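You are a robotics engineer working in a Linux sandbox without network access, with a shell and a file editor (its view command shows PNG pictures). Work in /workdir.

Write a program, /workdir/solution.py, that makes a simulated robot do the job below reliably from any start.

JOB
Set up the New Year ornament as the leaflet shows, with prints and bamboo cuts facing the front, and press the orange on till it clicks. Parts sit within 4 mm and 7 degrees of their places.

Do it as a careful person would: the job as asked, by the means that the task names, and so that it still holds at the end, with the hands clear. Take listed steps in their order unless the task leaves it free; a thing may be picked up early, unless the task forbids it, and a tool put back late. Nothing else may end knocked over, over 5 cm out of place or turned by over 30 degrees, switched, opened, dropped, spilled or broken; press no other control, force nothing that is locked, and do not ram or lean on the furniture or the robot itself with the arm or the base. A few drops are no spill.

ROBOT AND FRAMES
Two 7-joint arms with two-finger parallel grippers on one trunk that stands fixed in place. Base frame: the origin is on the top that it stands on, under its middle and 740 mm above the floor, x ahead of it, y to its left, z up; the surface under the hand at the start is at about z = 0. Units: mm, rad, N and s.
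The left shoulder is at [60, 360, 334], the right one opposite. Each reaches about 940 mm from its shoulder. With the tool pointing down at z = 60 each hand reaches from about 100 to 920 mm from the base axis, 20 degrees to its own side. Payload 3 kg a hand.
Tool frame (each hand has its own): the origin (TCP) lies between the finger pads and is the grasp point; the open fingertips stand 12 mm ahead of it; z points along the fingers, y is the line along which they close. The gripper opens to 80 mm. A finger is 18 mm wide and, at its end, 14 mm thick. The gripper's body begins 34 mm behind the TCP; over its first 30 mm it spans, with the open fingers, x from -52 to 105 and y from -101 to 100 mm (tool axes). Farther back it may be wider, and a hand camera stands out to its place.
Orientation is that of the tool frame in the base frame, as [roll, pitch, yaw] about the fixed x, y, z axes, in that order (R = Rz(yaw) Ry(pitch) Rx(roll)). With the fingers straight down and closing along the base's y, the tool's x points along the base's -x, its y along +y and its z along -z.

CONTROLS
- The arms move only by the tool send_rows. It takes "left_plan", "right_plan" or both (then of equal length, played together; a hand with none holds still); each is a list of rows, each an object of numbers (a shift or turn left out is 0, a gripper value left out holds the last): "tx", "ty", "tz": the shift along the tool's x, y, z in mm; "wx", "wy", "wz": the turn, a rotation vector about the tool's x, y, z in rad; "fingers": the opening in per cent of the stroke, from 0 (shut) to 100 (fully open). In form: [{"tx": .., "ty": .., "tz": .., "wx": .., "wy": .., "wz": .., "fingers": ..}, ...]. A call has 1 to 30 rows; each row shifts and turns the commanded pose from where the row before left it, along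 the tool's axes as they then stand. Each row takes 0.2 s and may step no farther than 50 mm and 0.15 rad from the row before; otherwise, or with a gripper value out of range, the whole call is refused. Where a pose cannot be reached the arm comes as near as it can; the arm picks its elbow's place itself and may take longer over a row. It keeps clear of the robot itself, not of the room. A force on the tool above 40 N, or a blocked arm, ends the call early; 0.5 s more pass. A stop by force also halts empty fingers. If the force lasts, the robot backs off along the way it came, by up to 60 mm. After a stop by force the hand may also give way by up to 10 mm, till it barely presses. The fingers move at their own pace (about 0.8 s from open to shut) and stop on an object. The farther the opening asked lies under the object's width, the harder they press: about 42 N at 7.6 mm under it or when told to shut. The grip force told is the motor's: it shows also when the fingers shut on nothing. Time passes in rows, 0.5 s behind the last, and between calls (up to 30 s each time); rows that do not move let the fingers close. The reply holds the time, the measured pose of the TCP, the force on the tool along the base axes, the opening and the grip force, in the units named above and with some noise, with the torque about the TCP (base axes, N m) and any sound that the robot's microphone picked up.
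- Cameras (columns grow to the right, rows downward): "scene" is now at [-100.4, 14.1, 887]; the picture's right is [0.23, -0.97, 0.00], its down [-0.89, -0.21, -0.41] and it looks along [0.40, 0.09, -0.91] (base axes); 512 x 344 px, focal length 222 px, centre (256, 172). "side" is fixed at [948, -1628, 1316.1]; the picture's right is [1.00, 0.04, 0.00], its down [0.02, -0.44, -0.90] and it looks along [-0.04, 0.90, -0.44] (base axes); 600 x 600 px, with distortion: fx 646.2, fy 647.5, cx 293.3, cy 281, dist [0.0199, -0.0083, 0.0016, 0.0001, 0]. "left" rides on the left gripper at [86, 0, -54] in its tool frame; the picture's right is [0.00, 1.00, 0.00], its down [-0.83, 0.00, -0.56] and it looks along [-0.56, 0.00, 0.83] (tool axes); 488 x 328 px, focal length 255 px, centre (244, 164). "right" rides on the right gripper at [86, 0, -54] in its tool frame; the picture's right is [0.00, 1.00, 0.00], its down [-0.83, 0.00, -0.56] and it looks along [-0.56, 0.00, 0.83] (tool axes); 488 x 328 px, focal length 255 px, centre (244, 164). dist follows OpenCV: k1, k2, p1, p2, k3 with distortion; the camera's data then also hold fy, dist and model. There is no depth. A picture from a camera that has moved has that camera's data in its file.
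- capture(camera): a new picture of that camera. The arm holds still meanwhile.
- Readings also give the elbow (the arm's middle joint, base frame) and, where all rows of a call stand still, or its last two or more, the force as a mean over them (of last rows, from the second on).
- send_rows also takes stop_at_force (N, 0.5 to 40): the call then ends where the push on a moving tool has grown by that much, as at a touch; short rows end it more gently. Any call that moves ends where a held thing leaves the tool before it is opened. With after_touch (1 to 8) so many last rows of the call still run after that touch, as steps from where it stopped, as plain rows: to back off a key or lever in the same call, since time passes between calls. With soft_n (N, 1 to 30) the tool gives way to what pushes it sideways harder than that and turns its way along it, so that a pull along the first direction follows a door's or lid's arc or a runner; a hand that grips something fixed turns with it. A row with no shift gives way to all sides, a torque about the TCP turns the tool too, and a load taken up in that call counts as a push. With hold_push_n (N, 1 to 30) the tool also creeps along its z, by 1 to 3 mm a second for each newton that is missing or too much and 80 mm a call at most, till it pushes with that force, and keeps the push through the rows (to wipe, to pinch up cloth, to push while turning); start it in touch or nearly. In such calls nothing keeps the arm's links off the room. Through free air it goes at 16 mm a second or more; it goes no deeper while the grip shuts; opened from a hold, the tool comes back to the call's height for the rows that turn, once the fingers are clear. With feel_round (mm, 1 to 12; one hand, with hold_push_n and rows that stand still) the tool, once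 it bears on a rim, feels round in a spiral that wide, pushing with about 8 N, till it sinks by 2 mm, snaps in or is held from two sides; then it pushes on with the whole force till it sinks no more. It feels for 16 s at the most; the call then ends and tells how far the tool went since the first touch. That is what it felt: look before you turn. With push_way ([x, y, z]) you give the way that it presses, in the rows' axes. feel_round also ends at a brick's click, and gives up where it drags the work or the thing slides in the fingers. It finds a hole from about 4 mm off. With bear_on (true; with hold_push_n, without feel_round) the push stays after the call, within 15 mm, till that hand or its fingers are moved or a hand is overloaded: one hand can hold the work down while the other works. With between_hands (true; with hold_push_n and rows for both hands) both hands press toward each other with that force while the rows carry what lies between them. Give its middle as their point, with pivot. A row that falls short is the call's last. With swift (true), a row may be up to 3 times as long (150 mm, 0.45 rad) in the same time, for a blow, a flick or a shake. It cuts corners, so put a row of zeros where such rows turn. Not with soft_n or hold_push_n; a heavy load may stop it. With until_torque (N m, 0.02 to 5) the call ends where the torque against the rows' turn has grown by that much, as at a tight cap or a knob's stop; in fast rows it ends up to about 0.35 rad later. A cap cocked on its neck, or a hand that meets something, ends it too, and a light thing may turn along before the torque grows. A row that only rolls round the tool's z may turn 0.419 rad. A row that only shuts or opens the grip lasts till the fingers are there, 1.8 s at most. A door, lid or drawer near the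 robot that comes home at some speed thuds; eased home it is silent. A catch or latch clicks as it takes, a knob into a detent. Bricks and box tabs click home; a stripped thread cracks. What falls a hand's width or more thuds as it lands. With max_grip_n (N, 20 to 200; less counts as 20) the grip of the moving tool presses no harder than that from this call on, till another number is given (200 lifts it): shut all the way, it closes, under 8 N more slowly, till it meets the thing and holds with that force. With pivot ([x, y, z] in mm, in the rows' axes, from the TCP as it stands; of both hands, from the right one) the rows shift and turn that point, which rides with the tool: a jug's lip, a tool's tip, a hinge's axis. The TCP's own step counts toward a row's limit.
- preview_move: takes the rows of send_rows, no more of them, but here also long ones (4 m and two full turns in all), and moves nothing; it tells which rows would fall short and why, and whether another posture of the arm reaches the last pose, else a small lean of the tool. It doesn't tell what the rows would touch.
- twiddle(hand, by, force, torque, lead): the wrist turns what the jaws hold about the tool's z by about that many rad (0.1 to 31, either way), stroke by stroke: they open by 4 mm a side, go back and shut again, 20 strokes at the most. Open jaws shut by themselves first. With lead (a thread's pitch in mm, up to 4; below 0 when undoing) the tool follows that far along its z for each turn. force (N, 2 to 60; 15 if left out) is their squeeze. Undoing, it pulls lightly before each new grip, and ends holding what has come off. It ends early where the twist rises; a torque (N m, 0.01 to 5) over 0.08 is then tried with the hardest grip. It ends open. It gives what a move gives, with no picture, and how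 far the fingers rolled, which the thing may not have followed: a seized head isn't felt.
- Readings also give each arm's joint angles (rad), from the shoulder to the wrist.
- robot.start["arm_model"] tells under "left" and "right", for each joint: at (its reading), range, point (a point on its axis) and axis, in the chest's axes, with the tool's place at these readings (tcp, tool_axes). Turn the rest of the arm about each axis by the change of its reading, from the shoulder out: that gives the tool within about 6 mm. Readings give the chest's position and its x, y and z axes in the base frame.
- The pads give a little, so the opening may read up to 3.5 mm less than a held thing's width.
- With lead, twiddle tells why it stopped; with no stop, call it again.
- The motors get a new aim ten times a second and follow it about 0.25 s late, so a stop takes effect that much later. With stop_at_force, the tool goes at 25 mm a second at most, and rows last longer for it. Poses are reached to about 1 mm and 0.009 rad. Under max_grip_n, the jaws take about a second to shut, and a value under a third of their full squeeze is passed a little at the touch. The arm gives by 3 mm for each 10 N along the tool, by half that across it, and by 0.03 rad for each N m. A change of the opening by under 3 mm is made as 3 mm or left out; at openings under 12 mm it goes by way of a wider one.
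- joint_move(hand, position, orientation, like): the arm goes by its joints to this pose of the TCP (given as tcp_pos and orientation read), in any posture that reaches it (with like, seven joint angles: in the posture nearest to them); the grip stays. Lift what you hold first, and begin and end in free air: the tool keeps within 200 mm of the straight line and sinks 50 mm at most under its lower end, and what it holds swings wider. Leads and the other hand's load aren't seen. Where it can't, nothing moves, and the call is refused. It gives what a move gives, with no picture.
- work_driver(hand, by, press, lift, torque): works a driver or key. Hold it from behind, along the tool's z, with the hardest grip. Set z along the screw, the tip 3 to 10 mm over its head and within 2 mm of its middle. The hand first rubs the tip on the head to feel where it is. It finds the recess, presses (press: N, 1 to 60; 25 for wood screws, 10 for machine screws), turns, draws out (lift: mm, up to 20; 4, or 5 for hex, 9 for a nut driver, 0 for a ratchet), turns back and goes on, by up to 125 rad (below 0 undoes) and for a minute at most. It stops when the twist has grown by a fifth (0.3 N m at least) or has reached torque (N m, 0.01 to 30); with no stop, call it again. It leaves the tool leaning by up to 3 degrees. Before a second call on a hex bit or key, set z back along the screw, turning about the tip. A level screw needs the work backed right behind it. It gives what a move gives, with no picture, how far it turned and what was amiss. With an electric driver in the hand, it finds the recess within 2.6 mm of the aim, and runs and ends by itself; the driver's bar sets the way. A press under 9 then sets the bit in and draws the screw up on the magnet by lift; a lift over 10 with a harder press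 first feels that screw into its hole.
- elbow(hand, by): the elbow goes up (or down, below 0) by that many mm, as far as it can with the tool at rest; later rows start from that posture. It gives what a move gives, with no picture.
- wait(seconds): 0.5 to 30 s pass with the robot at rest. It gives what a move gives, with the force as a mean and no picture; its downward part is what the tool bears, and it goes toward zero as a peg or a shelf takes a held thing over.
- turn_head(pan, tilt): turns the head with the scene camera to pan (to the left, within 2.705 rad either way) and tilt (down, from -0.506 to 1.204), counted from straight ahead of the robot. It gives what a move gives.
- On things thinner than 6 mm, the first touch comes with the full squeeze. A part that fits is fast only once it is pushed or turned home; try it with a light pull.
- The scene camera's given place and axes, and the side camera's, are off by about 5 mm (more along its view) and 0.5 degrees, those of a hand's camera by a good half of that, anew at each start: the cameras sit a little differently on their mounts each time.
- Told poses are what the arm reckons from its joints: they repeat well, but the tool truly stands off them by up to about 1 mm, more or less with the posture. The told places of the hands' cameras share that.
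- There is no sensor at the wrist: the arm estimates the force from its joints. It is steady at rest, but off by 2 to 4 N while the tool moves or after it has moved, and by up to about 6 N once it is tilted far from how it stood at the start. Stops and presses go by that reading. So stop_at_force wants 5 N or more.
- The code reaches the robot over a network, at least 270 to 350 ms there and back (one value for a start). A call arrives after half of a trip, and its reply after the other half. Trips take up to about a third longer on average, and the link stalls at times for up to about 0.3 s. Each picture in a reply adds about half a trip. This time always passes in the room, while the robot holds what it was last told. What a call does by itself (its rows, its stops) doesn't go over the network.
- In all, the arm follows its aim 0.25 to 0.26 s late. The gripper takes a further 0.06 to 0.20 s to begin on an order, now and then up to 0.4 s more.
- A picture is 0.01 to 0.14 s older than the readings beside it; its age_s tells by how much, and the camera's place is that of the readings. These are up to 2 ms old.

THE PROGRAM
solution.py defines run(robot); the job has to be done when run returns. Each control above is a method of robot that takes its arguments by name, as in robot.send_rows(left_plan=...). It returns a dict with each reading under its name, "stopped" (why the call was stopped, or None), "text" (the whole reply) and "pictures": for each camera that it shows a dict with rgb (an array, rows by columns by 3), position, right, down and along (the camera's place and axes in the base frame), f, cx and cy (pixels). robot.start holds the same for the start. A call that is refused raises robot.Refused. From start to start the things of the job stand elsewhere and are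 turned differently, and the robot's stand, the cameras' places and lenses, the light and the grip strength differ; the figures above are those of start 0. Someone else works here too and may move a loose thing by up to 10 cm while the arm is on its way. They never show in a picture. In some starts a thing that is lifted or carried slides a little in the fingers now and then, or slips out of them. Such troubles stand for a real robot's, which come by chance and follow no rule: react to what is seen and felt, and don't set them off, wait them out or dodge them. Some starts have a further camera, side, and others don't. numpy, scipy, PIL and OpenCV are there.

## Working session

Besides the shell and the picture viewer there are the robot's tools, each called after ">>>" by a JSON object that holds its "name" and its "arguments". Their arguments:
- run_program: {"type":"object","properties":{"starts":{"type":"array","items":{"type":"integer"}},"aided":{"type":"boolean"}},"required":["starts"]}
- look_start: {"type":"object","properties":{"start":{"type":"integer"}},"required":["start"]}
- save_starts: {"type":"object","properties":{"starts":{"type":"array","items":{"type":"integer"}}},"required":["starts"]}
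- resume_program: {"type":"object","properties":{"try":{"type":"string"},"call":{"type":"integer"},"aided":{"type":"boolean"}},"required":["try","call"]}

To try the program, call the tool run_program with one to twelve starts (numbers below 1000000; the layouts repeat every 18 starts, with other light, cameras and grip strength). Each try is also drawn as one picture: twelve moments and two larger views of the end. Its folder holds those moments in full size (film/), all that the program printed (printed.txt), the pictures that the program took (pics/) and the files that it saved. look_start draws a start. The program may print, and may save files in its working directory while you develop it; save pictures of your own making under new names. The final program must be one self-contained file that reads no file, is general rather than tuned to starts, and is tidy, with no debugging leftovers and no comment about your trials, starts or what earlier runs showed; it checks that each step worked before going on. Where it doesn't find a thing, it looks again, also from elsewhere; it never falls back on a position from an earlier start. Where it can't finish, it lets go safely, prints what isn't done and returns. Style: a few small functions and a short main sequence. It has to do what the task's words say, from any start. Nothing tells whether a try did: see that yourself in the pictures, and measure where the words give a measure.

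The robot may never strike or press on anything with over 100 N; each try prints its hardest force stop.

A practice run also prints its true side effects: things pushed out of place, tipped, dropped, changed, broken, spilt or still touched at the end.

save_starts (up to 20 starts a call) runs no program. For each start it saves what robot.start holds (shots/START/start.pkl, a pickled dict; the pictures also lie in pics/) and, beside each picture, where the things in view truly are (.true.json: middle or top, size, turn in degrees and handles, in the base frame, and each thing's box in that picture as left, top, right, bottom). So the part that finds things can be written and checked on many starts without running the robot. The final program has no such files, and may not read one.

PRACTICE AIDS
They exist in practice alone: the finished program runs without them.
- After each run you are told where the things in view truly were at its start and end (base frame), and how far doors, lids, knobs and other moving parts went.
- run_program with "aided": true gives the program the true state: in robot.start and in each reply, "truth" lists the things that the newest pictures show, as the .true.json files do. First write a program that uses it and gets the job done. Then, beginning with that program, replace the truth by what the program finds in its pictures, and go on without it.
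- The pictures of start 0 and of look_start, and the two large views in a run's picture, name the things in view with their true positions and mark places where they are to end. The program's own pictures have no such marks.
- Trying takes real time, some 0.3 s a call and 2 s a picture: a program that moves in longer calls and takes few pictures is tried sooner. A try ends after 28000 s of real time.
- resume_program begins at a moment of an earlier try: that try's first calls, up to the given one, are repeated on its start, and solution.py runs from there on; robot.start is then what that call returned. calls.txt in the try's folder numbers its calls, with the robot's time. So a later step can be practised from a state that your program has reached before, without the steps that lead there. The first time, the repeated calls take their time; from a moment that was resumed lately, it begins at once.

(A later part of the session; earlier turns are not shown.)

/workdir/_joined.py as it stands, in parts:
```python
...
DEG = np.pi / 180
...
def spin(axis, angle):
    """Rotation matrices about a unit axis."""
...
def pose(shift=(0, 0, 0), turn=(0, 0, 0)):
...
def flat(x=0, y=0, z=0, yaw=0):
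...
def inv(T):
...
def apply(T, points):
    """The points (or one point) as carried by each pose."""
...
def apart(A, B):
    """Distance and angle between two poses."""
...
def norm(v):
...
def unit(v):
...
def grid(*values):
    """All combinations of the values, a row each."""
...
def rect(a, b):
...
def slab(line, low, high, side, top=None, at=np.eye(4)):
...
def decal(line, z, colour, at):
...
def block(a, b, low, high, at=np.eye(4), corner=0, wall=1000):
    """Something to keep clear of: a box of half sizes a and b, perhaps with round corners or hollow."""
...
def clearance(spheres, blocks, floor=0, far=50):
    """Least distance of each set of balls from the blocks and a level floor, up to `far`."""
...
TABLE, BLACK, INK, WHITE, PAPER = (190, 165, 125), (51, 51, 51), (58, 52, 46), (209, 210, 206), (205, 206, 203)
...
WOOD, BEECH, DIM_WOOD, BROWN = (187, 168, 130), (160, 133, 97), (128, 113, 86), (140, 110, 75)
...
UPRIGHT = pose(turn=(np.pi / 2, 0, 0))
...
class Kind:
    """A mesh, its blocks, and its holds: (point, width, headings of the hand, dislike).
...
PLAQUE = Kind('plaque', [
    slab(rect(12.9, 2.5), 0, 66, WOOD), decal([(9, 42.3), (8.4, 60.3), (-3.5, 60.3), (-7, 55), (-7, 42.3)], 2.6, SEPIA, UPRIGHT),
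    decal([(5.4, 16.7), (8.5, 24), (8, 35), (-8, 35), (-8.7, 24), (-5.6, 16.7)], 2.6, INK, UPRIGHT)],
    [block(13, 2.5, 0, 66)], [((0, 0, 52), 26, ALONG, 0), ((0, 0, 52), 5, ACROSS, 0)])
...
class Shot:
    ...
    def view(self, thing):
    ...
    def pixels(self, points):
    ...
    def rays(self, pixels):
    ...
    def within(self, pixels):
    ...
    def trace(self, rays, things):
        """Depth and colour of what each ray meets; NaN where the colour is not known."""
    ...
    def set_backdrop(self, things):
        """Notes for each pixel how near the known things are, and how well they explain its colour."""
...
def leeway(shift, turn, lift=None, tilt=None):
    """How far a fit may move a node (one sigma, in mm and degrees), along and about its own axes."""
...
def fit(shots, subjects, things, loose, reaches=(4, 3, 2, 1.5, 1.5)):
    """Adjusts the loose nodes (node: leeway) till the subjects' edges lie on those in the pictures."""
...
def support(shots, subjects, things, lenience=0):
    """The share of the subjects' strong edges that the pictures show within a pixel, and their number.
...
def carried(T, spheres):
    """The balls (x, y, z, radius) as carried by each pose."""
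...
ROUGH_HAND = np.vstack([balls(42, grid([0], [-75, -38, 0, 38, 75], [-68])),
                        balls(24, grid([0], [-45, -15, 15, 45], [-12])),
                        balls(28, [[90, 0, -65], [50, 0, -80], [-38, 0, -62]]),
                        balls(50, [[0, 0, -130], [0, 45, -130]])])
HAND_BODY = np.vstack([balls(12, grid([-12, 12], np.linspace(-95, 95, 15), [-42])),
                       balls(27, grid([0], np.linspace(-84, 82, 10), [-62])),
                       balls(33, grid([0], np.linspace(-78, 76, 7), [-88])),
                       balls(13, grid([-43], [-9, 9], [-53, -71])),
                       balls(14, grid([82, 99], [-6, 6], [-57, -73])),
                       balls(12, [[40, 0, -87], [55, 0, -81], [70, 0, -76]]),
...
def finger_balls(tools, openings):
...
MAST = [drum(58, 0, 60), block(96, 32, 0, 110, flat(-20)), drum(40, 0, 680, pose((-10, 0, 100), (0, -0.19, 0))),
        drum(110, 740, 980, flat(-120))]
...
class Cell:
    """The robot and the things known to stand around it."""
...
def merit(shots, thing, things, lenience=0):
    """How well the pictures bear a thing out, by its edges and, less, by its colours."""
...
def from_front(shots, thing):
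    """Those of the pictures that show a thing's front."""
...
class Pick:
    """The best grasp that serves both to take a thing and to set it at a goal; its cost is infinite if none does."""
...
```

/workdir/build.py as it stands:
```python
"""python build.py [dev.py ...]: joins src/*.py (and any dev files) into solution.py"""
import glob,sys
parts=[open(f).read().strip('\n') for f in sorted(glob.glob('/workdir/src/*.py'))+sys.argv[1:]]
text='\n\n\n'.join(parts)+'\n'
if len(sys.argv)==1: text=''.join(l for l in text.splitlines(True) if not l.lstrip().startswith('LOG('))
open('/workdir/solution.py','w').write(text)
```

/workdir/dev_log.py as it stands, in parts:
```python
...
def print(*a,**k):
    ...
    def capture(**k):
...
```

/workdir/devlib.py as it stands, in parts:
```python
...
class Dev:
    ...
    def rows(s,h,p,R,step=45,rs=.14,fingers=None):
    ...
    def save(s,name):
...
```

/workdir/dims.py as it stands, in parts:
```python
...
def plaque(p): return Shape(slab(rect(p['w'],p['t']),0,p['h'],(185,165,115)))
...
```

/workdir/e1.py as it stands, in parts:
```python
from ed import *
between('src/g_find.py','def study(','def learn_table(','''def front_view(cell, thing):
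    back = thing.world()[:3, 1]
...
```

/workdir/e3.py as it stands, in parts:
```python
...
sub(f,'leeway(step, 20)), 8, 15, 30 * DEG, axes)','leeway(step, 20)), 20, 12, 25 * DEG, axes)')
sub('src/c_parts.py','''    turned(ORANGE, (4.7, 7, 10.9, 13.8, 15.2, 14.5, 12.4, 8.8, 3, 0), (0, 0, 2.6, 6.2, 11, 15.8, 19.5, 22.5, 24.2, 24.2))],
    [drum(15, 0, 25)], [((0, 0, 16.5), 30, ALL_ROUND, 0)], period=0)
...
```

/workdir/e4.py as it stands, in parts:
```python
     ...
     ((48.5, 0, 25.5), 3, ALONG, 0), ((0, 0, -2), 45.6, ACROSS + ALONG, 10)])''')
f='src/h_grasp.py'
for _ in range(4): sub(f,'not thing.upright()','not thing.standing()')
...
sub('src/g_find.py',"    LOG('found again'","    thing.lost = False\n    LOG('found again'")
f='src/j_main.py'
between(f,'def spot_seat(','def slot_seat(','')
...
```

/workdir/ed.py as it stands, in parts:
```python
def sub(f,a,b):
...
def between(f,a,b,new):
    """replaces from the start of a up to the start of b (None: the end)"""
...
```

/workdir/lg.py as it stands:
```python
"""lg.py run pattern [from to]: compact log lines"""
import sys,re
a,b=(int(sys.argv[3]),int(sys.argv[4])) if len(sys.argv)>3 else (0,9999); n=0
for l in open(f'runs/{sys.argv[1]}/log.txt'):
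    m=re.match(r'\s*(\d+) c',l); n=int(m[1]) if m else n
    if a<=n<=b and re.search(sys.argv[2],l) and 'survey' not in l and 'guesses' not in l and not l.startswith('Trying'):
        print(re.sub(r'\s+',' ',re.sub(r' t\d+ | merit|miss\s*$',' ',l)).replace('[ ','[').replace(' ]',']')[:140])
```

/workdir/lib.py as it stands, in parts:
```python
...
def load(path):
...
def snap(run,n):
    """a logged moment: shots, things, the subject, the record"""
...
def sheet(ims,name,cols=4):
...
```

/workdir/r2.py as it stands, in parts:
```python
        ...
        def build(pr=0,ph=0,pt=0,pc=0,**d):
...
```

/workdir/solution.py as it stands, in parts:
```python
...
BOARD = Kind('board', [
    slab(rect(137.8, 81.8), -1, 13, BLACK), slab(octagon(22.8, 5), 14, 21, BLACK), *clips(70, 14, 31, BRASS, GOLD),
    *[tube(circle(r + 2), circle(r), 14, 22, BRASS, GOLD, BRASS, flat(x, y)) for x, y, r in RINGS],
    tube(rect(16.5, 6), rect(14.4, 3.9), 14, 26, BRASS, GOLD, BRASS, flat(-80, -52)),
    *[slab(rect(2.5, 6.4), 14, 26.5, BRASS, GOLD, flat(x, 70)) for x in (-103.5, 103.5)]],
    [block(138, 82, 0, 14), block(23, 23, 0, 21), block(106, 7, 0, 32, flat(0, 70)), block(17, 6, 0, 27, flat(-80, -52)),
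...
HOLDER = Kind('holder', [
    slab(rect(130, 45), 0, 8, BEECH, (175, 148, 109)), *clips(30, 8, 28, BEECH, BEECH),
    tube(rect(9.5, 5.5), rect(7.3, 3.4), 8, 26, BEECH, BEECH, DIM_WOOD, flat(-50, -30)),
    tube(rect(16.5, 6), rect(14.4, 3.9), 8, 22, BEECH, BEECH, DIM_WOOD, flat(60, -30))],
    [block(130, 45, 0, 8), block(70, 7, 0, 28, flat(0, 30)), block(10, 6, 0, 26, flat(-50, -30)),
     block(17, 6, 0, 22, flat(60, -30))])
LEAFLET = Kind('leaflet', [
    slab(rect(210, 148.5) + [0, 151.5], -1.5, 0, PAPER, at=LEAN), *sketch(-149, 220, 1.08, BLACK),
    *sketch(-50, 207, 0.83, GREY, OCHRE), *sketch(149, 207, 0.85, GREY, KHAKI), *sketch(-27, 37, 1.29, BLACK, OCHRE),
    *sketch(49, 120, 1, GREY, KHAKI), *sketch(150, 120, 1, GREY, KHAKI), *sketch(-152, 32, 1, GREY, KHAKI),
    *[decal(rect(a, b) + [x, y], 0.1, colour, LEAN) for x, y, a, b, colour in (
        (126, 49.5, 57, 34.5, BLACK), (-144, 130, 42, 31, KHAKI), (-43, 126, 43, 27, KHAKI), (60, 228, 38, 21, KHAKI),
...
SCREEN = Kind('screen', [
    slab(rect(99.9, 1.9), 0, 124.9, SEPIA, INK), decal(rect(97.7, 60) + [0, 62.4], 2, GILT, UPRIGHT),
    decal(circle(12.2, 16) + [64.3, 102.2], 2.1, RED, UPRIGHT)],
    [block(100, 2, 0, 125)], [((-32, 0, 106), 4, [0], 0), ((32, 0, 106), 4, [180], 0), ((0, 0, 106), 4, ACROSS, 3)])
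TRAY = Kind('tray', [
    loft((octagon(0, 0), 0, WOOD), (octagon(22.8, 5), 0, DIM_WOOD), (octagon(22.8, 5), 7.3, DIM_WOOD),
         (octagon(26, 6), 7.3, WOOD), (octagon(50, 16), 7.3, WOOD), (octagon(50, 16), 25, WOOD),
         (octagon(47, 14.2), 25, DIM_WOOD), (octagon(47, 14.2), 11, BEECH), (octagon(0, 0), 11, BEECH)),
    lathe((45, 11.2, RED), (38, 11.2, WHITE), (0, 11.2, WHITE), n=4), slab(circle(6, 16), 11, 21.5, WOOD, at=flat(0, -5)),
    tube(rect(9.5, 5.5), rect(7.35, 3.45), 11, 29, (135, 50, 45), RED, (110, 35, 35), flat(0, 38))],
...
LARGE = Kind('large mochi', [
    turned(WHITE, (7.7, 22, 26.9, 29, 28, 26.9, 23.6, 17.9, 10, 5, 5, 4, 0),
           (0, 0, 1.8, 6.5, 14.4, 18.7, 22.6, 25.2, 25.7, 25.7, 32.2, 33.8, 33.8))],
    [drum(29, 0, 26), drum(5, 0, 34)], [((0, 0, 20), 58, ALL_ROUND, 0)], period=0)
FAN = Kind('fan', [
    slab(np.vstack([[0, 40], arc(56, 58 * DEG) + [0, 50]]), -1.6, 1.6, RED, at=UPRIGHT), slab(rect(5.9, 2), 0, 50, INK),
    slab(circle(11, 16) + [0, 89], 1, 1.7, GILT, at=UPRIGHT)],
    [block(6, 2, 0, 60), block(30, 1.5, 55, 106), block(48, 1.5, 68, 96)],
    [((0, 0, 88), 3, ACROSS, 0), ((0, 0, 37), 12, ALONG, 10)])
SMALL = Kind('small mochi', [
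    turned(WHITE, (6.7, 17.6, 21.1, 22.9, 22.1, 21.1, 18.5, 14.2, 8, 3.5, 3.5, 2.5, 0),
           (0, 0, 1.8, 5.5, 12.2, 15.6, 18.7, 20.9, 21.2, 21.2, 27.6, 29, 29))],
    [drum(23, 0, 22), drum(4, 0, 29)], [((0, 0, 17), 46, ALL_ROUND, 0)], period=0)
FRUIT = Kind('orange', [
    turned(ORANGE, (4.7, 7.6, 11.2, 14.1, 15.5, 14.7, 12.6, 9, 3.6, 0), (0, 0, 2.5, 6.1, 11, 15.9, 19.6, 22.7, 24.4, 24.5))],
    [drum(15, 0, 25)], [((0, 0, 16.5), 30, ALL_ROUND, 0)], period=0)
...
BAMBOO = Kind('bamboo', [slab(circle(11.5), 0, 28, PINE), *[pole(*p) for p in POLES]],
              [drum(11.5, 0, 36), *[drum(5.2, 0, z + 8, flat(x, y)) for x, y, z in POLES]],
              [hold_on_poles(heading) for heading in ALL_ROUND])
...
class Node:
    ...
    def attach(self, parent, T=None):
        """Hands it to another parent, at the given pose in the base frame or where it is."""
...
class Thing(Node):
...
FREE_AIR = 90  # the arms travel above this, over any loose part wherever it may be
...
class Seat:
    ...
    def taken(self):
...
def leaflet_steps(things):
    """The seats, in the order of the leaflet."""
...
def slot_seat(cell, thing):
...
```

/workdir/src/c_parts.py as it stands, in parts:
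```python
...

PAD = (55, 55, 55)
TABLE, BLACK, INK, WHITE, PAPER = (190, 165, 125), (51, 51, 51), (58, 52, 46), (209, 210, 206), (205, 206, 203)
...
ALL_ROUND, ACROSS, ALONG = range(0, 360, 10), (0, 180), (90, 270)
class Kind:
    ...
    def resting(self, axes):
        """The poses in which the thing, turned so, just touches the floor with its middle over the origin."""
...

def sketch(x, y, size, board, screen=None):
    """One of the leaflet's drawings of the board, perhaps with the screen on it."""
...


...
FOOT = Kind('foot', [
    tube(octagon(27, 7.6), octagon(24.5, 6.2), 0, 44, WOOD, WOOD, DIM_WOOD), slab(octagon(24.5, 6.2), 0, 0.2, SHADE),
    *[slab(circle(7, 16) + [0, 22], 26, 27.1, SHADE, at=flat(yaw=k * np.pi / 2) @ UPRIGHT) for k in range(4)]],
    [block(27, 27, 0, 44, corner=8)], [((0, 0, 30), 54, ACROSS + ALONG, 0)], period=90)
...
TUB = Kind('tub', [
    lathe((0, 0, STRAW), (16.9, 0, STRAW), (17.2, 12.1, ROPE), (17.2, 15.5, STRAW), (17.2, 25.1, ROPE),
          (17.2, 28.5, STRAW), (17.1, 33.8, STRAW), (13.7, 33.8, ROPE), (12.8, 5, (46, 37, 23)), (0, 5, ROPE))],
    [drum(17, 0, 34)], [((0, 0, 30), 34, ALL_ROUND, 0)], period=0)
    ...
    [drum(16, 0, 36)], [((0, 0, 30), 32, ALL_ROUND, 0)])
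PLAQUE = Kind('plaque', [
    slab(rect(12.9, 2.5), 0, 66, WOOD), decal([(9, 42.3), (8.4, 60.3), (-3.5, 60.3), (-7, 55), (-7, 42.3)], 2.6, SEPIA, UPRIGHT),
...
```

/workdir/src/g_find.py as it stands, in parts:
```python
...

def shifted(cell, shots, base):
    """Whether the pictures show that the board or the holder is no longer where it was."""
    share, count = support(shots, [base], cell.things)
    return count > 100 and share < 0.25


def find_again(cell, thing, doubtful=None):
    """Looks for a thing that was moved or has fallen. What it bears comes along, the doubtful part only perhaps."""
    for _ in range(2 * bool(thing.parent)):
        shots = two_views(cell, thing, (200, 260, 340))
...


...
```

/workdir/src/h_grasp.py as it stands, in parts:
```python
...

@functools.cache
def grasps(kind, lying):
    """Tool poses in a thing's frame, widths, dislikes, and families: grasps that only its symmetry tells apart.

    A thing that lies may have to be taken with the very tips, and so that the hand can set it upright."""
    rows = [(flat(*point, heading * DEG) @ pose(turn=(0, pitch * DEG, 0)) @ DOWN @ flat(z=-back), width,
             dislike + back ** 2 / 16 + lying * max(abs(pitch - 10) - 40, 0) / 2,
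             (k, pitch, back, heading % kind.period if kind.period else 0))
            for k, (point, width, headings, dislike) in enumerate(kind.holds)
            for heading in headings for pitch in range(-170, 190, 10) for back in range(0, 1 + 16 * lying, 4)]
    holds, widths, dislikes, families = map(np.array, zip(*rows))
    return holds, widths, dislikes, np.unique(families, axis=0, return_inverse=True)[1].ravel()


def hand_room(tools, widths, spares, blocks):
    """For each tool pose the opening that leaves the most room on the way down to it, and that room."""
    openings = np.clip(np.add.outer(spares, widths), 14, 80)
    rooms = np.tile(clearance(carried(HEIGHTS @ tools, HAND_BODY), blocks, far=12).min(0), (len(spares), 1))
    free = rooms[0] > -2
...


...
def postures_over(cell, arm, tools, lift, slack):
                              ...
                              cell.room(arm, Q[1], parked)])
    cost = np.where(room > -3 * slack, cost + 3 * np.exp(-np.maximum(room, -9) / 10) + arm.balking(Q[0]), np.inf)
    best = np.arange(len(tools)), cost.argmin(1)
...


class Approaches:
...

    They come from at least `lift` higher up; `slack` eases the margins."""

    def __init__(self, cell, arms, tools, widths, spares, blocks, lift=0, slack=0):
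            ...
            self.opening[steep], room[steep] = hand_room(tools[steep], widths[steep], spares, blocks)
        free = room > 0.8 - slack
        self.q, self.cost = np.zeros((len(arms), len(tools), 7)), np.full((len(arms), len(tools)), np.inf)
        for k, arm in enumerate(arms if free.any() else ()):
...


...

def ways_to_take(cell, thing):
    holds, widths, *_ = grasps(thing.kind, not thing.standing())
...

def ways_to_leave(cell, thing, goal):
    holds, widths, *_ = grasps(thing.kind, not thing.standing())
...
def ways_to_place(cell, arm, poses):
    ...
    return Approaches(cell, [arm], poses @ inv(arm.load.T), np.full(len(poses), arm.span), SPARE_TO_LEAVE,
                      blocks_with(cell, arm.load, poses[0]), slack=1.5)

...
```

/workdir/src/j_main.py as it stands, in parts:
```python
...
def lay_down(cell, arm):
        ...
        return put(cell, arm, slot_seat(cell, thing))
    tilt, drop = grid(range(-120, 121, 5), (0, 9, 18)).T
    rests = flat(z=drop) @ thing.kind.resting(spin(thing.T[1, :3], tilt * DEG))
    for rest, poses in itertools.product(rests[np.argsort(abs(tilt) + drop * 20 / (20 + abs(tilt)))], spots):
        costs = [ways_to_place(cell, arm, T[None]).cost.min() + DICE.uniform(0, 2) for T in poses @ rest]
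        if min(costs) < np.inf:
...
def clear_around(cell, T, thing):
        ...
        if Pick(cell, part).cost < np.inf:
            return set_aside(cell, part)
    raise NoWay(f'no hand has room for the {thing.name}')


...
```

```bash
cd /workdir && python build.py dev_log.py; cat > t114.py <<'E'
from t34 import *
robot=Mock(pickle.load(open(f'shots/7/start.pkl','rb'))); cell=robot.cell=Cell(robot)
for T,o,p,z in pickle.load(open('runs/031_start7/probe.pkl','rb')):
    if z in(18,36):
        c=clearance(carried(T,ROUGH_HAND)[:,None],cell.body,-np.inf); print(o,p,z,'%.1f'%c.min(),c.argmin(),'fine %.1f'%clearance(carried(T,HAND_BODY)[None],cell.body,-np.inf)[0],'%.1f'%clearance(finger_balls(T,o)[None],cell.body,-np.inf)[0])
E
python t114.py
```

```text
45 -10 18 -13.0 11 fine -4.2 33.7
45 -10 36 -13.0 11 fine -4.2 33.7
45 -20 18 -10.8 11 fine -3.2 23.0
45 -20 36 -10.8 11 fine -3.2 23.0
45 -30 18 -8.1 11 fine -1.6 12.4
45 -30 36 -8.1 11 fine -1.6 12.4
45 -40 18 -7.9 11 fine -2.1 -0.3
45 -40 36 -5.4 11 fine 0.3 2.1
45 -50 18 -14.4 7 fine -0.2 -10.2
45 -50 36 -2.1 6 fine 12.1 1.8
45 30 18 22.6 9 fine 24.9 50.0
45 30 36 22.6 9 fine 24.9 50.0
45 50 18 -11.8 9 fine -9.5 13.9
45 50 36 -11.8 9 fine -9.5 13.9
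45 60 18 -12.3 9 fine -9.6 -5.5
45 60 36 -4.9 9 fine -2.1 1.7
70 -30 18 -8.1 11 fine -1.6 15.8
70 -30 36 -8.1 11 fine -1.6 15.8
25 -30 18 -8.1 11 fine -1.6 10.6
25 -30 36 -8.1 11 fine -1.6 10.6
45 -30 18 -7.0 8 fine -0.0 2.0
45 -30 36 -7.0 8 fine -0.0 2.0
45 -30 18 -8.1 11 fine -1.6 12.4
45 -30 36 -8.1 11 fine -1.6 12.4
```

```bash
cd /workdir && export OMP_NUM_THREADS=1 OPENBLAS_NUM_THREADS=1; grep -B3 -A12 "TROUBLE the plaque" runs/028_start117/log.txt | cut -c1-140; cat > t115.py <<'E'
from lib import *
import re
acc=[];rows=[]
for f in sorted(glob.glob('runs/02[5678]_*/log.txt')):
    run=f.split('/')[1]
    for l in open(f):
        m=re.match(r'\s*(\d+) c\d+ t\d+ plaque (take|watch|verify)',l)
        if m: rows.append((run,int(m[1]),m[2]))
pickle.dump(rows,open('plaq.pkl','wb'))
u,v=np.meshgrid(np.arange(-16,16,.1),np.arange(70,0,-.1)); P=np.stack([u,0*u-2.5,v],-1).reshape(-1,3)
for run,n,w in rows:
    if not run.startswith('028'): continue
    shots,things,thing,D=snap(run,n); s=shots[0]; c=apply(inv(s.view(thing)),np.zeros(3))-[0,0,40]
    if unit(c)[1]<-.7 and norm(c)<140 and w=='watch':
        px=s.pixels(apply(s.view(thing),P)).reshape(*u.shape,2); acc.append(cv2.remap(s.image,np.float32(px),None,cv2.INTER_CUBIC))
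print(len(acc)); im=np.median(acc,0); np.save('plaq.npy',im)
im=cv2.resize(np.clip(im,0,255).astype(np.uint8),None,fx=1.5,fy=1.5); g=im.copy()
for x in range(-15,16,5): cv2.line(g,(int((x+16)*15),0),(int((x+16)*15),1050),(0,200,255),1); cv2.putText(g,str(x),(int((x+16)*15),12),0,.4,(255,0,0))
for z in range(5,70,5): cv2.line(g,(0,int((70-z)*15)),(480,int((70-z)*15)),(0,200,255),1); cv2.putText(g,str(z),(0,int((70-z)*15)),0,.4,(255,0,0))
sheet([im,g],'a.png',2)
E
python t115.py
```

```text
        guesses [108.] 
125 c659 t1522 barrel verify merit 1.26 r0.80/278 miss [1.  0.4 0.  2. ]  
126 c664 t1527 plaque take merit 0.50 r0.71/265 miss   
        TROUBLE the plaque is not where it was c664
Trying again, as the plaque is not where it was.
        guesses [155. 156. 159.] 
        guesses [167. 167. 165.] 
127 c698 t1568 plaque take merit 0.54 r0.74/247 miss   
128 c701 t1570 plaque take merit 0.41 r0.61/271 miss   
129 c704 t1573 plaque take merit 0.33 r0.61/345 miss   
130 c705 t1574 plaque gripped right 26.0 of 26.0 pitch -10 cost 9  miss   
        guesses [83. 84. 85. 83. 86.] 
131 c711 t1585 plaque watch merit 0.78 r0.52/325 miss [  1.5 106.    0.3   0.1]  slip [-0. -0.  0.  0.  0.  0.]
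        guesses [169. 172. 173. 171. 154.] 
132 c717 t1600 plaque watch merit 0.92 r0.58/375 l0.90/49 miss [ 0.8 32.   0.3  0.1]  slip [ 0.  -0.  -0.1 -0.   0.   0. ]
        guesses [152. 157. 155. 162. 153.] 
8
```

View /workdir/pics/a.png

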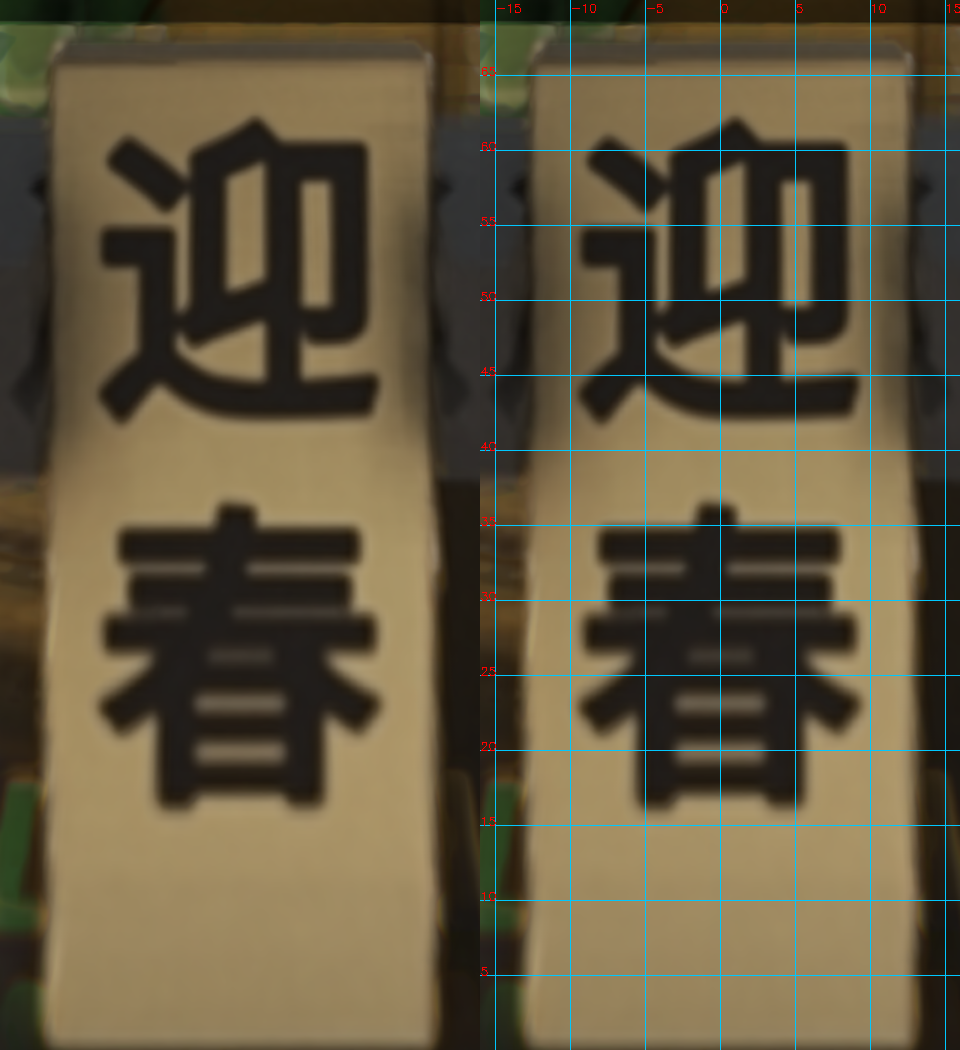

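```bash
cd /workdir && export OMP_NUM_THREADS=1 OPENBLAS_NUM_THREADS=1; cat > t116.py <<'E'
from lib import *
rows=pickle.load(open('plaq.pkl','rb')); C=collections.defaultdict(list)
for run,n,w in rows:
    shots,things,thing,D=snap(run,n)
    for k,s in enumerate(shots):
        c=apply(inv(s.view(thing)),np.zeros(3))-[0,0,40]; u=unit(c)
        for name,P,ok in (('front',grid((-6,0,6),[-2.6],[39.2,63.8]),u[1]<-.3),('ink',grid((-4,0,4),[-2.6],[28,30.5]),u[1]<-.3),('back',grid((-6,0,6),[2.6],[30,50]),u[1]>.3),('top',grid((-6,0,6),[0],[66]),u[2]>.5)):
            if ok:
                seen_=apply(s.view(thing),P); px=s.pixels(seen_); d,_=s.trace(s.rays(px),things); v=(d>seen_[:,2]-1)&s.within(px)
                if v.sum()>1: C[name,w,k].append(np.median(s.image[px[v,1].round().astype(int),px[v,0].round().astype(int)],0))
for k in sorted(C): print(k,len(C[k]),np.median(C[k],0).round(),np.percentile(np.array(C[k])[:,0],[10,90]).round())
E
python t116.py
```

```text
('back', 'take', 0) 81 [158. 133.  90.] [144. 173.]
('back', 'verify', 0) 25 [103.  89.  62.] [ 80. 110.]
('back', 'verify', 1) 23 [101.  86.  60.] [ 80. 116.]
('back', 'watch', 0) 122 [102.  87.  61.] [ 74. 144.]
('back', 'watch', 1) 78 [99. 83. 59.] [ 70. 123.]
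('front', 'take', 0) 43 [176. 152. 109.] [145. 193.]
('front', 'verify', 0) 12 [177. 154. 111.] [159. 195.]
('front', 'verify', 1) 13 [162. 145. 107.] [148. 175.]
('front', 'watch', 0) 49 [148. 126.  89.] [128. 164.]
('front', 'watch', 1) 36 [137. 116.  86.] [115. 154.]
('ink', 'take', 0) 43 [37. 32. 28.] [32. 43.]
('ink', 'verify', 0) 12 [35. 31. 27.] [32. 44.]
('ink', 'verify', 1) 13 [35. 31. 25.] [31. 42.]
('ink', 'watch', 0) 49 [33. 29. 26.] [29. 39.]
('ink', 'watch', 1) 37 [35. 29. 22.] [29. 44.]
('top', 'take', 0) 121 [163. 147. 111.] [105. 184.]
('top', 'verify', 0) 41 [171. 151. 112.] [153. 188.]
('top', 'verify', 1) 10 [165. 148. 110.] [148. 174.]
('top', 'watch', 0) 122 [98. 87. 66.] [ 79. 123.]
('top', 'watch', 1) 37 [91. 78. 55.] [ 76. 131.]
```

```bash
cd /workdir && export OMP_NUM_THREADS=1 OPENBLAS_NUM_THREADS=1; cat > t117.py <<'E'
from lib import *
rows=[r for r in pickle.load(open('plaq.pkl','rb')) if r[0][:3] in('027','028')]
BIRCH=(225,210,170)
half=np.array([(5.6,16.4),(5.6,22.3),(8,21),(9.3,23),(6,26.2),(9,26.5),(9,29),(7.6,29.3),(8,34.8)])
spring=decal(np.vstack([half,half[::-1]*[-1,1]]),2.7,INK,UPRIGHT)
def patch(x0,x1,z0,z1,y,c): return decal([(x1,z0),(x1,z1),(x0,z1),(x0,z0)],y,c,UPRIGHT)
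def greet(W): return [patch(-3.5,8.5,47.4,60.5,2.7,INK),patch(-.9,1.7,50.8,58.7,2.8,W),patch(4.1,6,49.6,57.9,2.8,W),patch(-8,9,42.2,44.7,2.7,INK),patch(-6.8,-4.2,44.7,54.8,2.7,INK),decal([(-5,55.8),(-3.6,57.5),(-7.4,60.9),(-8.9,59.2)],2.7,INK,UPRIGHT)]
def make(*sk): return Kind('plaque',list(sk),PLAQUE.blocks,PLAQUE.holds)
M=dict(old=PLAQUE,
 light=make(slab(rect(12.9,2.5),0,66,BIRCH,WOOD),*PLAQUE.skins[1:]),
 strokes=make(PLAQUE.skins[0],spring,*greet(WOOD)),
 both=make(slab(rect(12.9,2.5),0,66,BIRCH,WOOD),spring,*greet(BIRCH)),
 front=make(PLAQUE.skins[0],patch(-12.9,12.9,0,66,2.6,BIRCH),spring,*greet(BIRCH)))
R=collections.defaultdict(list)
for run,n,w in rows[::2]:
    shots,things,thing,D=snap(run,n); T0=thing.T
    for s in shots: s.set_backdrop([t for t in things if t is not thing])
    for name,k in M.items():
        thing.kind,thing.shape,thing.T=k,k.shape,T0
        fit(shots,[thing],things,{thing:leeway(1,1)},(2,1.5))
        for i,s in enumerate(shots):
            side='front' if from_front([s],thing) else 'back'
            R[w,i,side,name].append((merit([s],thing,things),support([s],[thing],things)[0]))
        if w=='take':
            side='front' if from_front(shots[:1],thing) else 'back'
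            thing.T=T0@flat(-32); fit(shots,[thing],things,{thing:leeway(1.5,3)}); R['off',0,side,name].append((merit(shots,thing,things),support(shots,[thing],things)[0]))
for key in sorted({k[:3] for k in R}):
    print('%-22s'%str(key),len(R[(*key,'old')]),' | '.join('%s %.2f %.2f s%.2f'%(n,*np.percentile(np.array(R[(*key,n)])[:,0],[10 if key[0]!='off' else 90,50]),np.median(np.array(R[(*key,n)])[:,1])) for n in M))
E
python t117.py
```

```text
('off', 0, 'back')     17 old -0.09 -0.28 s0.11 | light 0.15 0.00 s0.06 | strokes -0.09 -0.29 s0.11 | both 0.14 0.00 s0.06 | front -0.11 -0.27 s0.11
('off', 0, 'front')    7 old -0.55 -0.62 s0.04 | light -0.22 -0.29 s0.07 | strokes -0.57 -0.62 s0.03 | both -0.22 -0.27 s0.05 | front -0.13 -0.23 s0.07
('take', 0, 'back')    17 old 0.25 0.52 s0.46 | light 0.53 0.68 s0.63 | strokes 0.25 0.52 s0.46 | both 0.53 0.68 s0.63 | front 0.27 0.52 s0.46
('take', 0, 'front')   7 old 0.35 0.49 s0.70 | light 0.53 0.59 s0.59 | strokes 0.59 0.73 s0.89 | both 0.88 0.92 s0.89 | front 0.85 0.92 s0.89
('verify', 0, 'back')  12 old 0.85 1.20 s0.85 | light 0.72 1.10 s0.86 | strokes 0.85 1.20 s0.85 | both 0.72 1.10 s0.86 | front 0.84 1.20 s0.84
('verify', 0, 'front') 6 old 1.00 1.08 s0.82 | light 1.20 1.26 s0.82 | strokes 1.14 1.22 s0.92 | both 1.36 1.39 s0.93 | front 1.36 1.40 s0.93
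('verify', 1, 'back')  14 old 0.65 0.83 s0.90 | light 0.60 0.79 s0.90 | strokes 0.64 0.82 s0.90 | both 0.61 0.78 s0.91 | front 0.66 0.84 s0.90
('verify', 1, 'front') 4 old 0.65 0.73 s0.88 | light 0.75 0.83 s0.87 | strokes 0.70 0.79 s0.90 | both 0.81 0.89 s0.89 | front 0.82 0.95 s0.88
('watch', 0, 'back')   30 old 0.54 0.70 s0.89 | light 0.45 0.65 s0.89 | strokes 0.53 0.71 s0.90 | both 0.45 0.65 s0.90 | front 0.54 0.72 s0.90
('watch', 0, 'front')  12 old 0.71 0.90 s0.64 | light 0.99 1.05 s0.67 | strokes 0.94 1.15 s0.80 | both 1.23 1.27 s0.81 | front 1.21 1.25 s0.79
('watch', 1, 'back')   15 old 0.39 0.60 s0.78 | light 0.36 0.48 s0.78 | strokes 0.39 0.60 s0.77 | both 0.36 0.48 s0.77 | front 0.41 0.64 s0.78
('watch', 1, 'front')  9 old 0.65 0.76 s0.92 | light 0.71 0.82 s0.92 | strokes 0.65 0.79 s0.92 | both 0.71 0.86 s0.92 | front 0.76 0.87 s0.92
```

```bash
cd /workdir && export OMP_NUM_THREADS=1 OPENBLAS_NUM_THREADS=1; cat ed.py; cat > t118.py <<'E'
from lib import *
import re
R=[];G=np.random.default_rng(0)
for f in sorted(glob.glob('runs/028_*/log.txt')):
    run=f.split('/')[1]; last=0
    for l in open(f):
        m=re.match(r'\s*(\d+) c\d+ t\d+ (plaque|fan|screen) take',l)
        if m and m[2]!=last:
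            last=m[2]
            shots,things,thing,D=snap(run,int(m[1])); base=things[1]; T0=base.T; r=[support(shots,[base],things)[0]]
            a=G.uniform(0,7)
            for T in (T0,flat(25*np.cos(a),25*np.sin(a))@T0):
                base.T=T; fit(shots,[base],things,{base:leeway(2,1)}); r+=list(support(shots,[base],things))
            R.append(r)
R=np.array(R); print(np.percentile(R,[0,10,50,90,100],axis=0))
E
python t118.py
```

```text
def sub(f,a,b):
    f='/workdir/'+f; s=open(f).read(); assert a in s,(f,a); open(f,'w').write(s.replace(a,b,1))
def between(f,a,b,new):
    """replaces from the start of a up to the start of b (None: the end)"""
    f='/workdir/'+f; s=open(f).read(); i=s.index(a); j=len(s) if b is None else s.index(b,i+1); open(f,'w').write(s[:i]+new+s[j:])
[[  0.2    0.5  189.     0.04 144.  ]
 [  0.38   0.56 194.     0.06 174.6 ]
 [  0.62   0.72 252.     0.13 325.  ]
 [  0.79   0.81 351.8    0.29 438.4 ]
 [  0.89   0.89 643.     0.55 567.  ]]
```

```bash
cd /workdir && export OMP_NUM_THREADS=1 OPENBLAS_NUM_THREADS=1; grep -n "SEPIA\|INK" src/*.py | cut -c1-120; cat > e5.py <<'E'
from ed import *
between('src/c_parts.py',"PLAQUE = Kind(","PADS = ","""PLAQUE = Kind('plaque', [slab(rect(12.9, 2.5), 0, 66, BIRCH, WOOD), *greeting()],
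              [block(13, 2.5, 0, 66)], [((0, 0, 52), 26, ALONG, 0), ((0, 0, 52), 5, ACROSS, 0)])
""")
sub('src/c_parts.py',"def sketch(",'''def greeting():
    """The two signs on the plaque."""
    half = np.array([(5.6, 16.4), (5.6, 22.3), (8, 21), (9.3, 23), (6, 26.2), (9, 26.5), (9, 29), (7.6, 29.3), (8, 34.8)])
    strokes = [np.vstack([half, half[::-1] * [-1, 1]]), [(-5, 55.8), (-3.6, 57.5), (-7.4, 60.9), (-8.9, 59.2)],
               rect(6, 6.5) + [2.5, 54], rect(8.5, 1.25) + [0.5, 43.45], rect(1.3, 5.05) + [-5.5, 49.75]]
    gaps = [rect(1.3, 4) + [0.4, 54.7], rect(0.95, 4.15) + [5.05, 53.75]]
    return [decal(line, 2.6, INK, UPRIGHT) for line in strokes] + [decal(line, 2.7, BIRCH, UPRIGHT) for line in gaps]


def sketch(''')
sub('src/c_parts.py',"PAD = (55, 55, 55)","PAD, BIRCH = (55, 55, 55), (215, 199, 160)")
between('src/g_find.py',"def shifted(","def find_again",'''def shifted(cell, shots, base):
    """Whether the pictures show that the board or the holder is no longer about where it was."""
    before = base.T
    fit(shots, [base], cell.things, {base: leeway(2, 1)})
    (share, count), base.T = support(shots, [base], cell.things), before
    return count > 100 and share < 0.25


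''')
between('src/h_grasp.py',"@functools.cache","def hand_room",'''@functools.cache
def grasps(kind, lying):
    """Tool poses in a thing's frame, widths, dislikes, and families: grasps that only its symmetry tells apart.

    A thing that lies is best taken so that the hand can set it upright; if need be, with the very tips or by its ends."""
    jaws = [(flat(*point, heading * DEG), width, dislike, (k, heading % (kind.period or 1)))
            for k, (point, width, headings, dislike) in enumerate(kind.holds) for heading in headings]
    if lying and kind in (FOOT, TUB, BARREL):
        jaws += [(flat(*kind.shape.middle, k * np.pi / 2) @ UPRIGHT @ flat(yaw=heading * DEG), 2 * kind.shape.middle[2],
                  90, (-1, k)) for k in range(4) for heading in ACROSS]
    rows = [(T @ pose(turn=(0, pitch * DEG, 0)) @ DOWN @ flat(z=-back), width,
             dislike + back ** 2 / 16 + lying * max(abs(pitch - 10) - 40, 0) / 2, (*family, pitch, back))
            for T, width, dislike, family in jaws for pitch in range(-170, 190, 10) for back in range(0, 1 + 16 * lying, 4)]
    holds, widths, dislikes, families = map(np.array, zip(*rows))
    return holds, widths, dislikes, np.unique(families, axis=0, return_inverse=True)[1].ravel()


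''')
sub('src/h_grasp.py',"room > -3 * slack, cost + 3 * np.exp(-np.maximum(room, -9) / 10)","room > -slack, cost + 3 * np.exp(-np.maximum(room, -slack) / 10)")
sub('src/h_grasp.py',"        free = room > 0.8 - slack\n","        free = room > (-0.7 if arms[0].load else 0.8)\n")
sub('src/h_grasp.py',"`slack` eases the margins.","`slack` eases the arms' margins.")
between('src/h_grasp.py',"def ways_to_take","def ways_to_leave",'''def ways_to_take(cell, thing, slack=0):
    """Where nothing else will do, the hand goes as near to the robot's body as the robot lets it."""
    holds, widths, *_ = grasps(thing.kind, not thing.standing())
    ways = Approaches(cell, cell.arms, thing.world() @ holds, widths, SPARE_TO_TAKE, cell.blocks() + MAST, slack=slack)
    return ways if ways.cost.min() < np.inf or slack > 10 else ways_to_take(cell, thing, slack + 4)


''')
sub('src/h_grasp.py',"slack=1.5)","slack=4.5)")
between('src/j_main.py',"    tilt, drop = grid(range(-120","        costs = [ways_to_place",'''    pitch, drop = grid(range(-60, 61, 5), (0, 9, 18)).T
    rests = flat(z=drop) @ thing.kind.resting(spin(Y, pitch * DEG) @ (DOWN @ thing.T)[:3, :3])
    tilt = np.arccos(np.clip(rests[:, 2, 2], -1, 1)) / DEG
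    for rest, poses in itertools.product(rests[np.argsort(tilt + drop * 20 / (20 + tilt))], spots):
''')
sub('src/j_main.py',"""            return set_aside(cell, part)
    raise NoWay""","""            return set_aside(cell, part)
    thing.lost = not thing.parent
    raise NoWay""")
E
python e5.py; grep -n "arms\[0\].load" src/h_grasp.py; (python t113.py 1 240 > o1.txt &) ; python t68.py 2 1 "barrel tub foot large mochi bamboo"; sleep 100; cat o1.txt
```

```text
src/c_parts.py:4:TABLE, BLACK, INK, WHITE, PAPER = (190, 165, 125), (51, 51, 51), (58, 52, 46), (209, 210, 206), (205, 2
src/c_parts.py:9:GREY, KHAKI, OCHRE, SEPIA, BLUSH = (90, 89, 89), (155, 140, 95), (105, 82, 45), (95, 80, 68), (232, 201
src/c_parts.py:100:    slab(rect(99.9, 1.9), 0, 124.9, SEPIA, INK), decal(rect(97.7, 60) + [0, 62.4], 2, GILT, UPRIGHT),
src/c_parts.py:118:    slab(np.vstack([[0, 40], arc(56, 58 * DEG) + [0, 50]]), -1.6, 1.6, RED, at=UPRIGHT), slab(rect(5.
src/c_parts.py:143:    slab(rect(12.9, 2.5), 0, 66, WOOD), decal([(9, 42.3), (8.4, 60.3), (-3.5, 60.3), (-7, 55), (-7, 4
src/c_parts.py:144:    decal([(5.4, 16.7), (8.5, 24), (8, 35), (-8, 35), (-8.7, 24), (-5.6, 16.7)], 2.6, INK, UPRIGHT)],
69:        free = room > (-0.7 if arms[0].load else 0.8)
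large mochi 151 0 60^-2 ok 8s
tub 180 0 100^-2,0^-2 ok 20s
tub 90 0 0^-2 ok 10s
barrel 180 None 90^7,0^-2 ok 18s
barrel 86 None 0^-2 ok 10s
bamboo 91 None 30^-2,0^-2 ok 12s
foot 90 0 0^-2 ok 6s
```

```bash
cd /workdir && sleep 60; cat o1.txt; export OMP_NUM_THREADS=1 OPENBLAS_NUM_THREADS=1; cat >> t111.py <<'E'
t0=time.time(); p=Pick(cell,tub); print(p.cost,p.arm.side,tub.T@p.hold,time.time()-t0)
E
python t111.py | tail -5
```

```text
board 10 fail 0.00
     
holder 13 fail 0.08
     small 147 gap 0 [ 570. -105.]
leaflet 8 fail 0.12
     tub 90 gap 0 [624. 114.]
on 5 fail 0.40
     small 147 gap 0 [-51. -27.] | bambo 91 gap 0 [119.  40.]
body 9 fail 0.22
     large 0 gap 11 [117. 464.] | bambo 91 gap 4 [58. 42.]
[ 50.    -8.78 460.56  43.12 218.23  -0.13] [-0.65 -0.39 -0.65] [-0.56 -0.34  0.76] [ 168.55 -284.44   15.17]
74.07894551393596 left [[   0.74    0.52   -0.42  164.88]
 [   0.45   -0.86   -0.25 -286.66]
 [  -0.49    0.     -0.87   18.7 ]
 [   0.      0.      0.      1.  ]] 26.7137131690979
```

```bash
cd /workdir && python - <<'E'
from ed import *
between('src/h_grasp.py',"    jaws = [(flat(*point","    holds, widths, dislikes, families",'''    jaws = [(flat(*point, heading * DEG), width, dislike, (k, heading % (kind.period or 1)))
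            for k, (point, width, headings, dislike) in enumerate(kind.holds) for heading in headings]
    jaws += [(flat(*kind.shape.middle) @ UPRIGHT @ flat(yaw=heading * DEG), 2 * kind.shape.middle[2], 90, (-1, heading))
             for heading in ACROSS if lying and kind in (FOOT, TUB, BARREL)]
    rows = [(T @ pose(turn=(0, pitch * DEG, 0)) @ DOWN @ flat(z=-back), width,
             dislike + back ** 2 / 16 + lying * T[2, 2] * max(abs(pitch - 10) - 40, 0) / 2, (*family, pitch, back))
            for T, width, dislike, family in jaws for pitch in range(-170, 190, 10) for back in range(0, 1 + 16 * lying, 4)]
''')
E
cat > mkresume.py <<'E'
"""mkresume.py run snap first_seat [python edits on `things`]: builds a solution.py that goes on from a logged state"""
from lib import *
import base64,subprocess
run,n,first=sys.argv[1],int(sys.argv[2]),int(sys.argv[3]); D=pickle.load(open(f'runs/{run}/s%03d.pkl'%n,'rb')); cams={}
for f in sorted(glob.glob(f'runs/{run}/s[0-9]*.pkl'))[:40]:
    for r in pickle.load(open(f,'rb'))['shots']: cams[r['side']]=(r['mount'].tolist(),r['gain'].tolist()); table=r['table'].tolist()
st=pickle.load(open('shots/%d/start.pkl'%(int(run.split('start')[1])%18),'rb'))
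state=dict(things=[(a,b.tolist()) for a,b in D['things']],cams=cams,table=table,model=json.loads(json.dumps(st['arm_model'],default=lambda a:a.tolist())))
open('dev_resume.py','w').write('''_STATE=%r
def survey(cell):
    K={k.name:k for k in (BOARD,HOLDER,LEAFLET,FOOT,SCREEN,TRAY,LARGE,FAN,SMALL,FRUIT,TUB,BAMBOO,BARREL,PLAQUE)}
    things=cell.things=[Thing(K[a],np.array(b)) for a,b in _STATE['things']]
    %s
    cell.board,cell.holder,cell.leaflet=things[0],things[1],things[5]; cell.floor=FREE_AIR; cell.table=np.array(_STATE['table'])
    for a in cell.arms: a.mount.T,a.gain=np.array(_STATE['cams'][a.side][0]),np.float32(_STATE['cams'][a.side][1])
    for t in things[2:5]:
        if slot_seat(cell,t).taken(): t.attach(cell.holder)
    for s in leaflet_steps(things)[:%d]: s.thing.attach(s.base); assert s.taken(),s.thing.name
def make_room(cell): pass
_run1=run
def run(robot):
    pics={s:robot.capture(camera=s)['pictures'][s] for s in ('left','right')}
    robot.start=dict(robot.wait(seconds=.5),pictures=pics,arm_model=_STATE['model']); _run1(robot)
'''%(state,sys.argv[4] if sys.argv[4:] else 'pass',first))
subprocess.run('python build.py dev_log.py dev_resume.py',shell=True)
for i,(a,b) in enumerate(D['things']): print(i,a,b[:3,3].round())
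E
python mkresume.py 028_start115 119 8 "things[12].T=flat(399,320,0,119*DEG)"
```

```text
0 board [235.  83.   0.]
1 holder [ 428. -235.    0.]
2 screen [305.  76.  14.]
3 fan [273.  80.  62.]
4 plaque [ 418. -302.    8.]
5 leaflet [653. 215.   0.]
6 tray [235.  84.  51.]
7 foot [235.  83.  14.]
8 large mochi [230.  84.  62.]
9 small mochi [232.  84.  87.]
10 orange [232.  84. 109.]
11 bamboo [ 600. -161.    0.]
12 bamboo [ 252. -254.    0.]
13 barrel [401.  -1.   0.]
14 tub [264. 181.  14.]
15 tub [ 158. -291.   35.]
```

>>> {"name": "resume_program", "arguments": {"try": "028_start115", "call": 741}}

```text
start 115: the program ran to its end; ended at 2277 s after 350 calls; force stops 0; side effects: none; picture: runs/032_start115/film.png
truly, at the start (base frame, mm): lacquer board middle [166.0, 121.0, 16.0], turned -85.0 degrees; offering stand foot middle [466.0, 154.0, 22.0], turned -58.0 degrees; offering tray middle [214.0, 490.0, 15.0], turned 96.0 degrees; large mochi middle [446.0, 266.0, 17.0], turned -87.0 degrees; small mochi middle [335.0, 302.0, 15.0], turned 165.0 degrees; straw tub middle [62.0, -177.0, 17.0], turned 149.0 degrees; bamboo bundle middle [231.0, -65.0, 50.0], turned -49.0 degrees; straw tub middle [151.0, -222.0, 17.0], turned 111.0 degrees; bamboo bundle middle [251.0, -254.0, 50.0], turned -151.0 degrees; sake barrel middle [316.0, -51.0, 18.0], turned -114.0 degrees; gold screen middle [456.0, -226.0, 71.0], turned -73.0 degrees; red fan middle [384.0, -196.0, 61.0], turned -73.0 degrees; greeting plaque middle [417.0, -301.0, 41.0], turned -73.0 degrees; toy orange middle [293.0, 385.0, 12.0], turned -166.0 degrees; leaflet middle [653.0, 215.0, 133.0], turned -94.0 degrees; ornament holder middle [428.0, -235.0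, 14.0], turned -73.0 degrees
truly, at the end (base frame, mm): lacquer board middle [235.0, 82.0, 16.0], turned -96.0 degrees; offering stand foot middle [236.0, 83.0, 36.0], turned -7.0 degrees; offering tray middle [236.0, 83.0, 65.0], turned -96.0 degrees; large mochi middle [232.0, 84.0, 79.0], turned -163.0 degrees; small mochi middle [232.0, 84.0, 102.0], turned -39.0 degrees; straw tub middle [265.0, 180.0, 31.0], turned 147.0 degrees; bamboo bundle middle [265.0, 180.0, 69.0], turned -98.0 degrees; straw tub middle [242.0, -19.0, 31.0], turned 172.0 degrees; bamboo bundle middle [242.0, -20.0, 69.0], turned -98.0 degrees; sake barrel middle [177.0, 9.0, 32.0], turned -96.0 degrees; gold screen middle [305.0, 75.0, 77.0], turned -96.0 degrees; red fan middle [274.0, 79.0, 115.0], turned -96.0 degrees; greeting plaque middle [192.0, 168.0, 47.0], turned -96.0 degrees; toy orange middle [232.0, 84.0, 121.0], turned 99.0 degrees
```

```bash
cd /workdir && python lg.py 032_start115 "tub|TROUBLE|draw|stopped|plaque" | head -60
```

```text
 1 c7 tub take -0.64 l0.03/324 
 TROUBLE the tub is not where it was c7 
 find tub 1.31 [0.1 1. -0. 192.5 -331.5 17.8] 
 examine tub 1.36 [0.2 1. -0. 191.2 -331.5 16.7] 
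 2 c21 tub found again 
 3 c35 tub take 1.15 r0.69/233 
 4 c38 tub take 1.14 r0.66/362 
 5 c41 tub take 1.09 r0.61/463 
 6 c42 tub gripped right 32.5 of 34.0 pitch -40 cost 20 
 draw out 0, pinch 0.0 -> 0.0 
 REFUSED right from [2.0, -1.28, -1.13, 2.89, -1.4, 2.54, 0.31] to [2.14, -1.31, -1.34, 2.75, -1.14, 2.23, -1.02] other [-1.49, -0.4, -0.0, 
 7 c51 tub set down at [240. -200. 0.] tilt 0 
 stopped: send_rows stopped in row 21 (r and): th on the tool changed by as much as was asked; the 
 find tub 1.29 [-0. 0. 1. 237.1 -203.5 0.] 
 examine tub 1.35 [0. -0. 1. 238.5 -203.3 1.5] 
 8 c77 tub found again 
 9 c81 tub take 1.17 l0.71/261 
 10 c84 tub take 1.31 l0.85/365 
 11 c87 tub take 1.18 l0.73/492 
 12 c88 tub gripped left 33.3 of 34.0 pitch 40 cost 7 
 13 c93 tub watch 0.97 l0.68/423 miss [0.9 145.8 0.1 0.] slip [-0. 0. 0. 0. 0. 0.] 
 14 c102 tub watch 0.93 l0.76/428 r0.41/17 miss [0.5 27.7 0.3 0.] slip [-0.1 0. 0.1 -0. -0. -0.] 
 15 c106 tub watch 0.86 l0.75/413 r0.71/14 miss [0.8 11.7 0.4 0.] slip [-0.2 0. 0.2 -0. -0. -0.] 
 16 c108 tub inserted False [1. 1. 4.2] 
 17 c111 tub watch 0.80 l0.71/430 r0.57/7 miss [0.5 1.1 0.3 0.] slip [-0.3 0. 0.2 -0. -0. -0.] 
 18 c117 tub verify 1.25 l0.98/211 r0.87/69 miss [1.2 0.5 1.2 0.] 
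 53 c301 plaque take 0.50 r0.51/75 
 54 c304 plaque take 0.53 r0.50/96 
 55 c307 plaque take 0.76 r0.80/153 
 56 c308 plaque gripped right 26.0 of 26.0 pitch 20 cost 11 
 REFUSED right from [0.16, -0.02, -0.11, 2.52, -2.88, -0.31, -0.49] to [0.39, 0.06, 0.22, 2.4, -2.1, 0.09, -0.71] other [-1.49, -0.4, -0.0, 
 57 c317 plaque watch 0.93 r0.99/144 miss [0.8 105.9 0.1 0.] slip [0. -0. 0. 0. 0. 0.] 
 58 c324 plaque watch 0.87 r0.91/144 l0.94/50 miss [0.8 32.1 0.6 0.1] slip [-0.3 -0. 0.3 0. 0.7 -0.1] 
 59 c328 plaque watch 0.70 r0.79/145 l0.87/52 miss [0.2 15.8 0.5 0.1] slip [-0.4 -0. 0.3 0. 0.6 -0.1] 
 60 c330 plaque inserted False [0.5 -1.4 1.5] 
 61 c333 plaque watch 0.70 r0.91/102 l0.81/31 miss [0.2 0.5 0.5 0.] slip [-0.4 -0. 0.3 0. 0.7 -0.1] 
 62 c339 plaque verify 1.15 r0.94/112 l0.91/54 miss [0. 0.1 0.1 0.5] 
```

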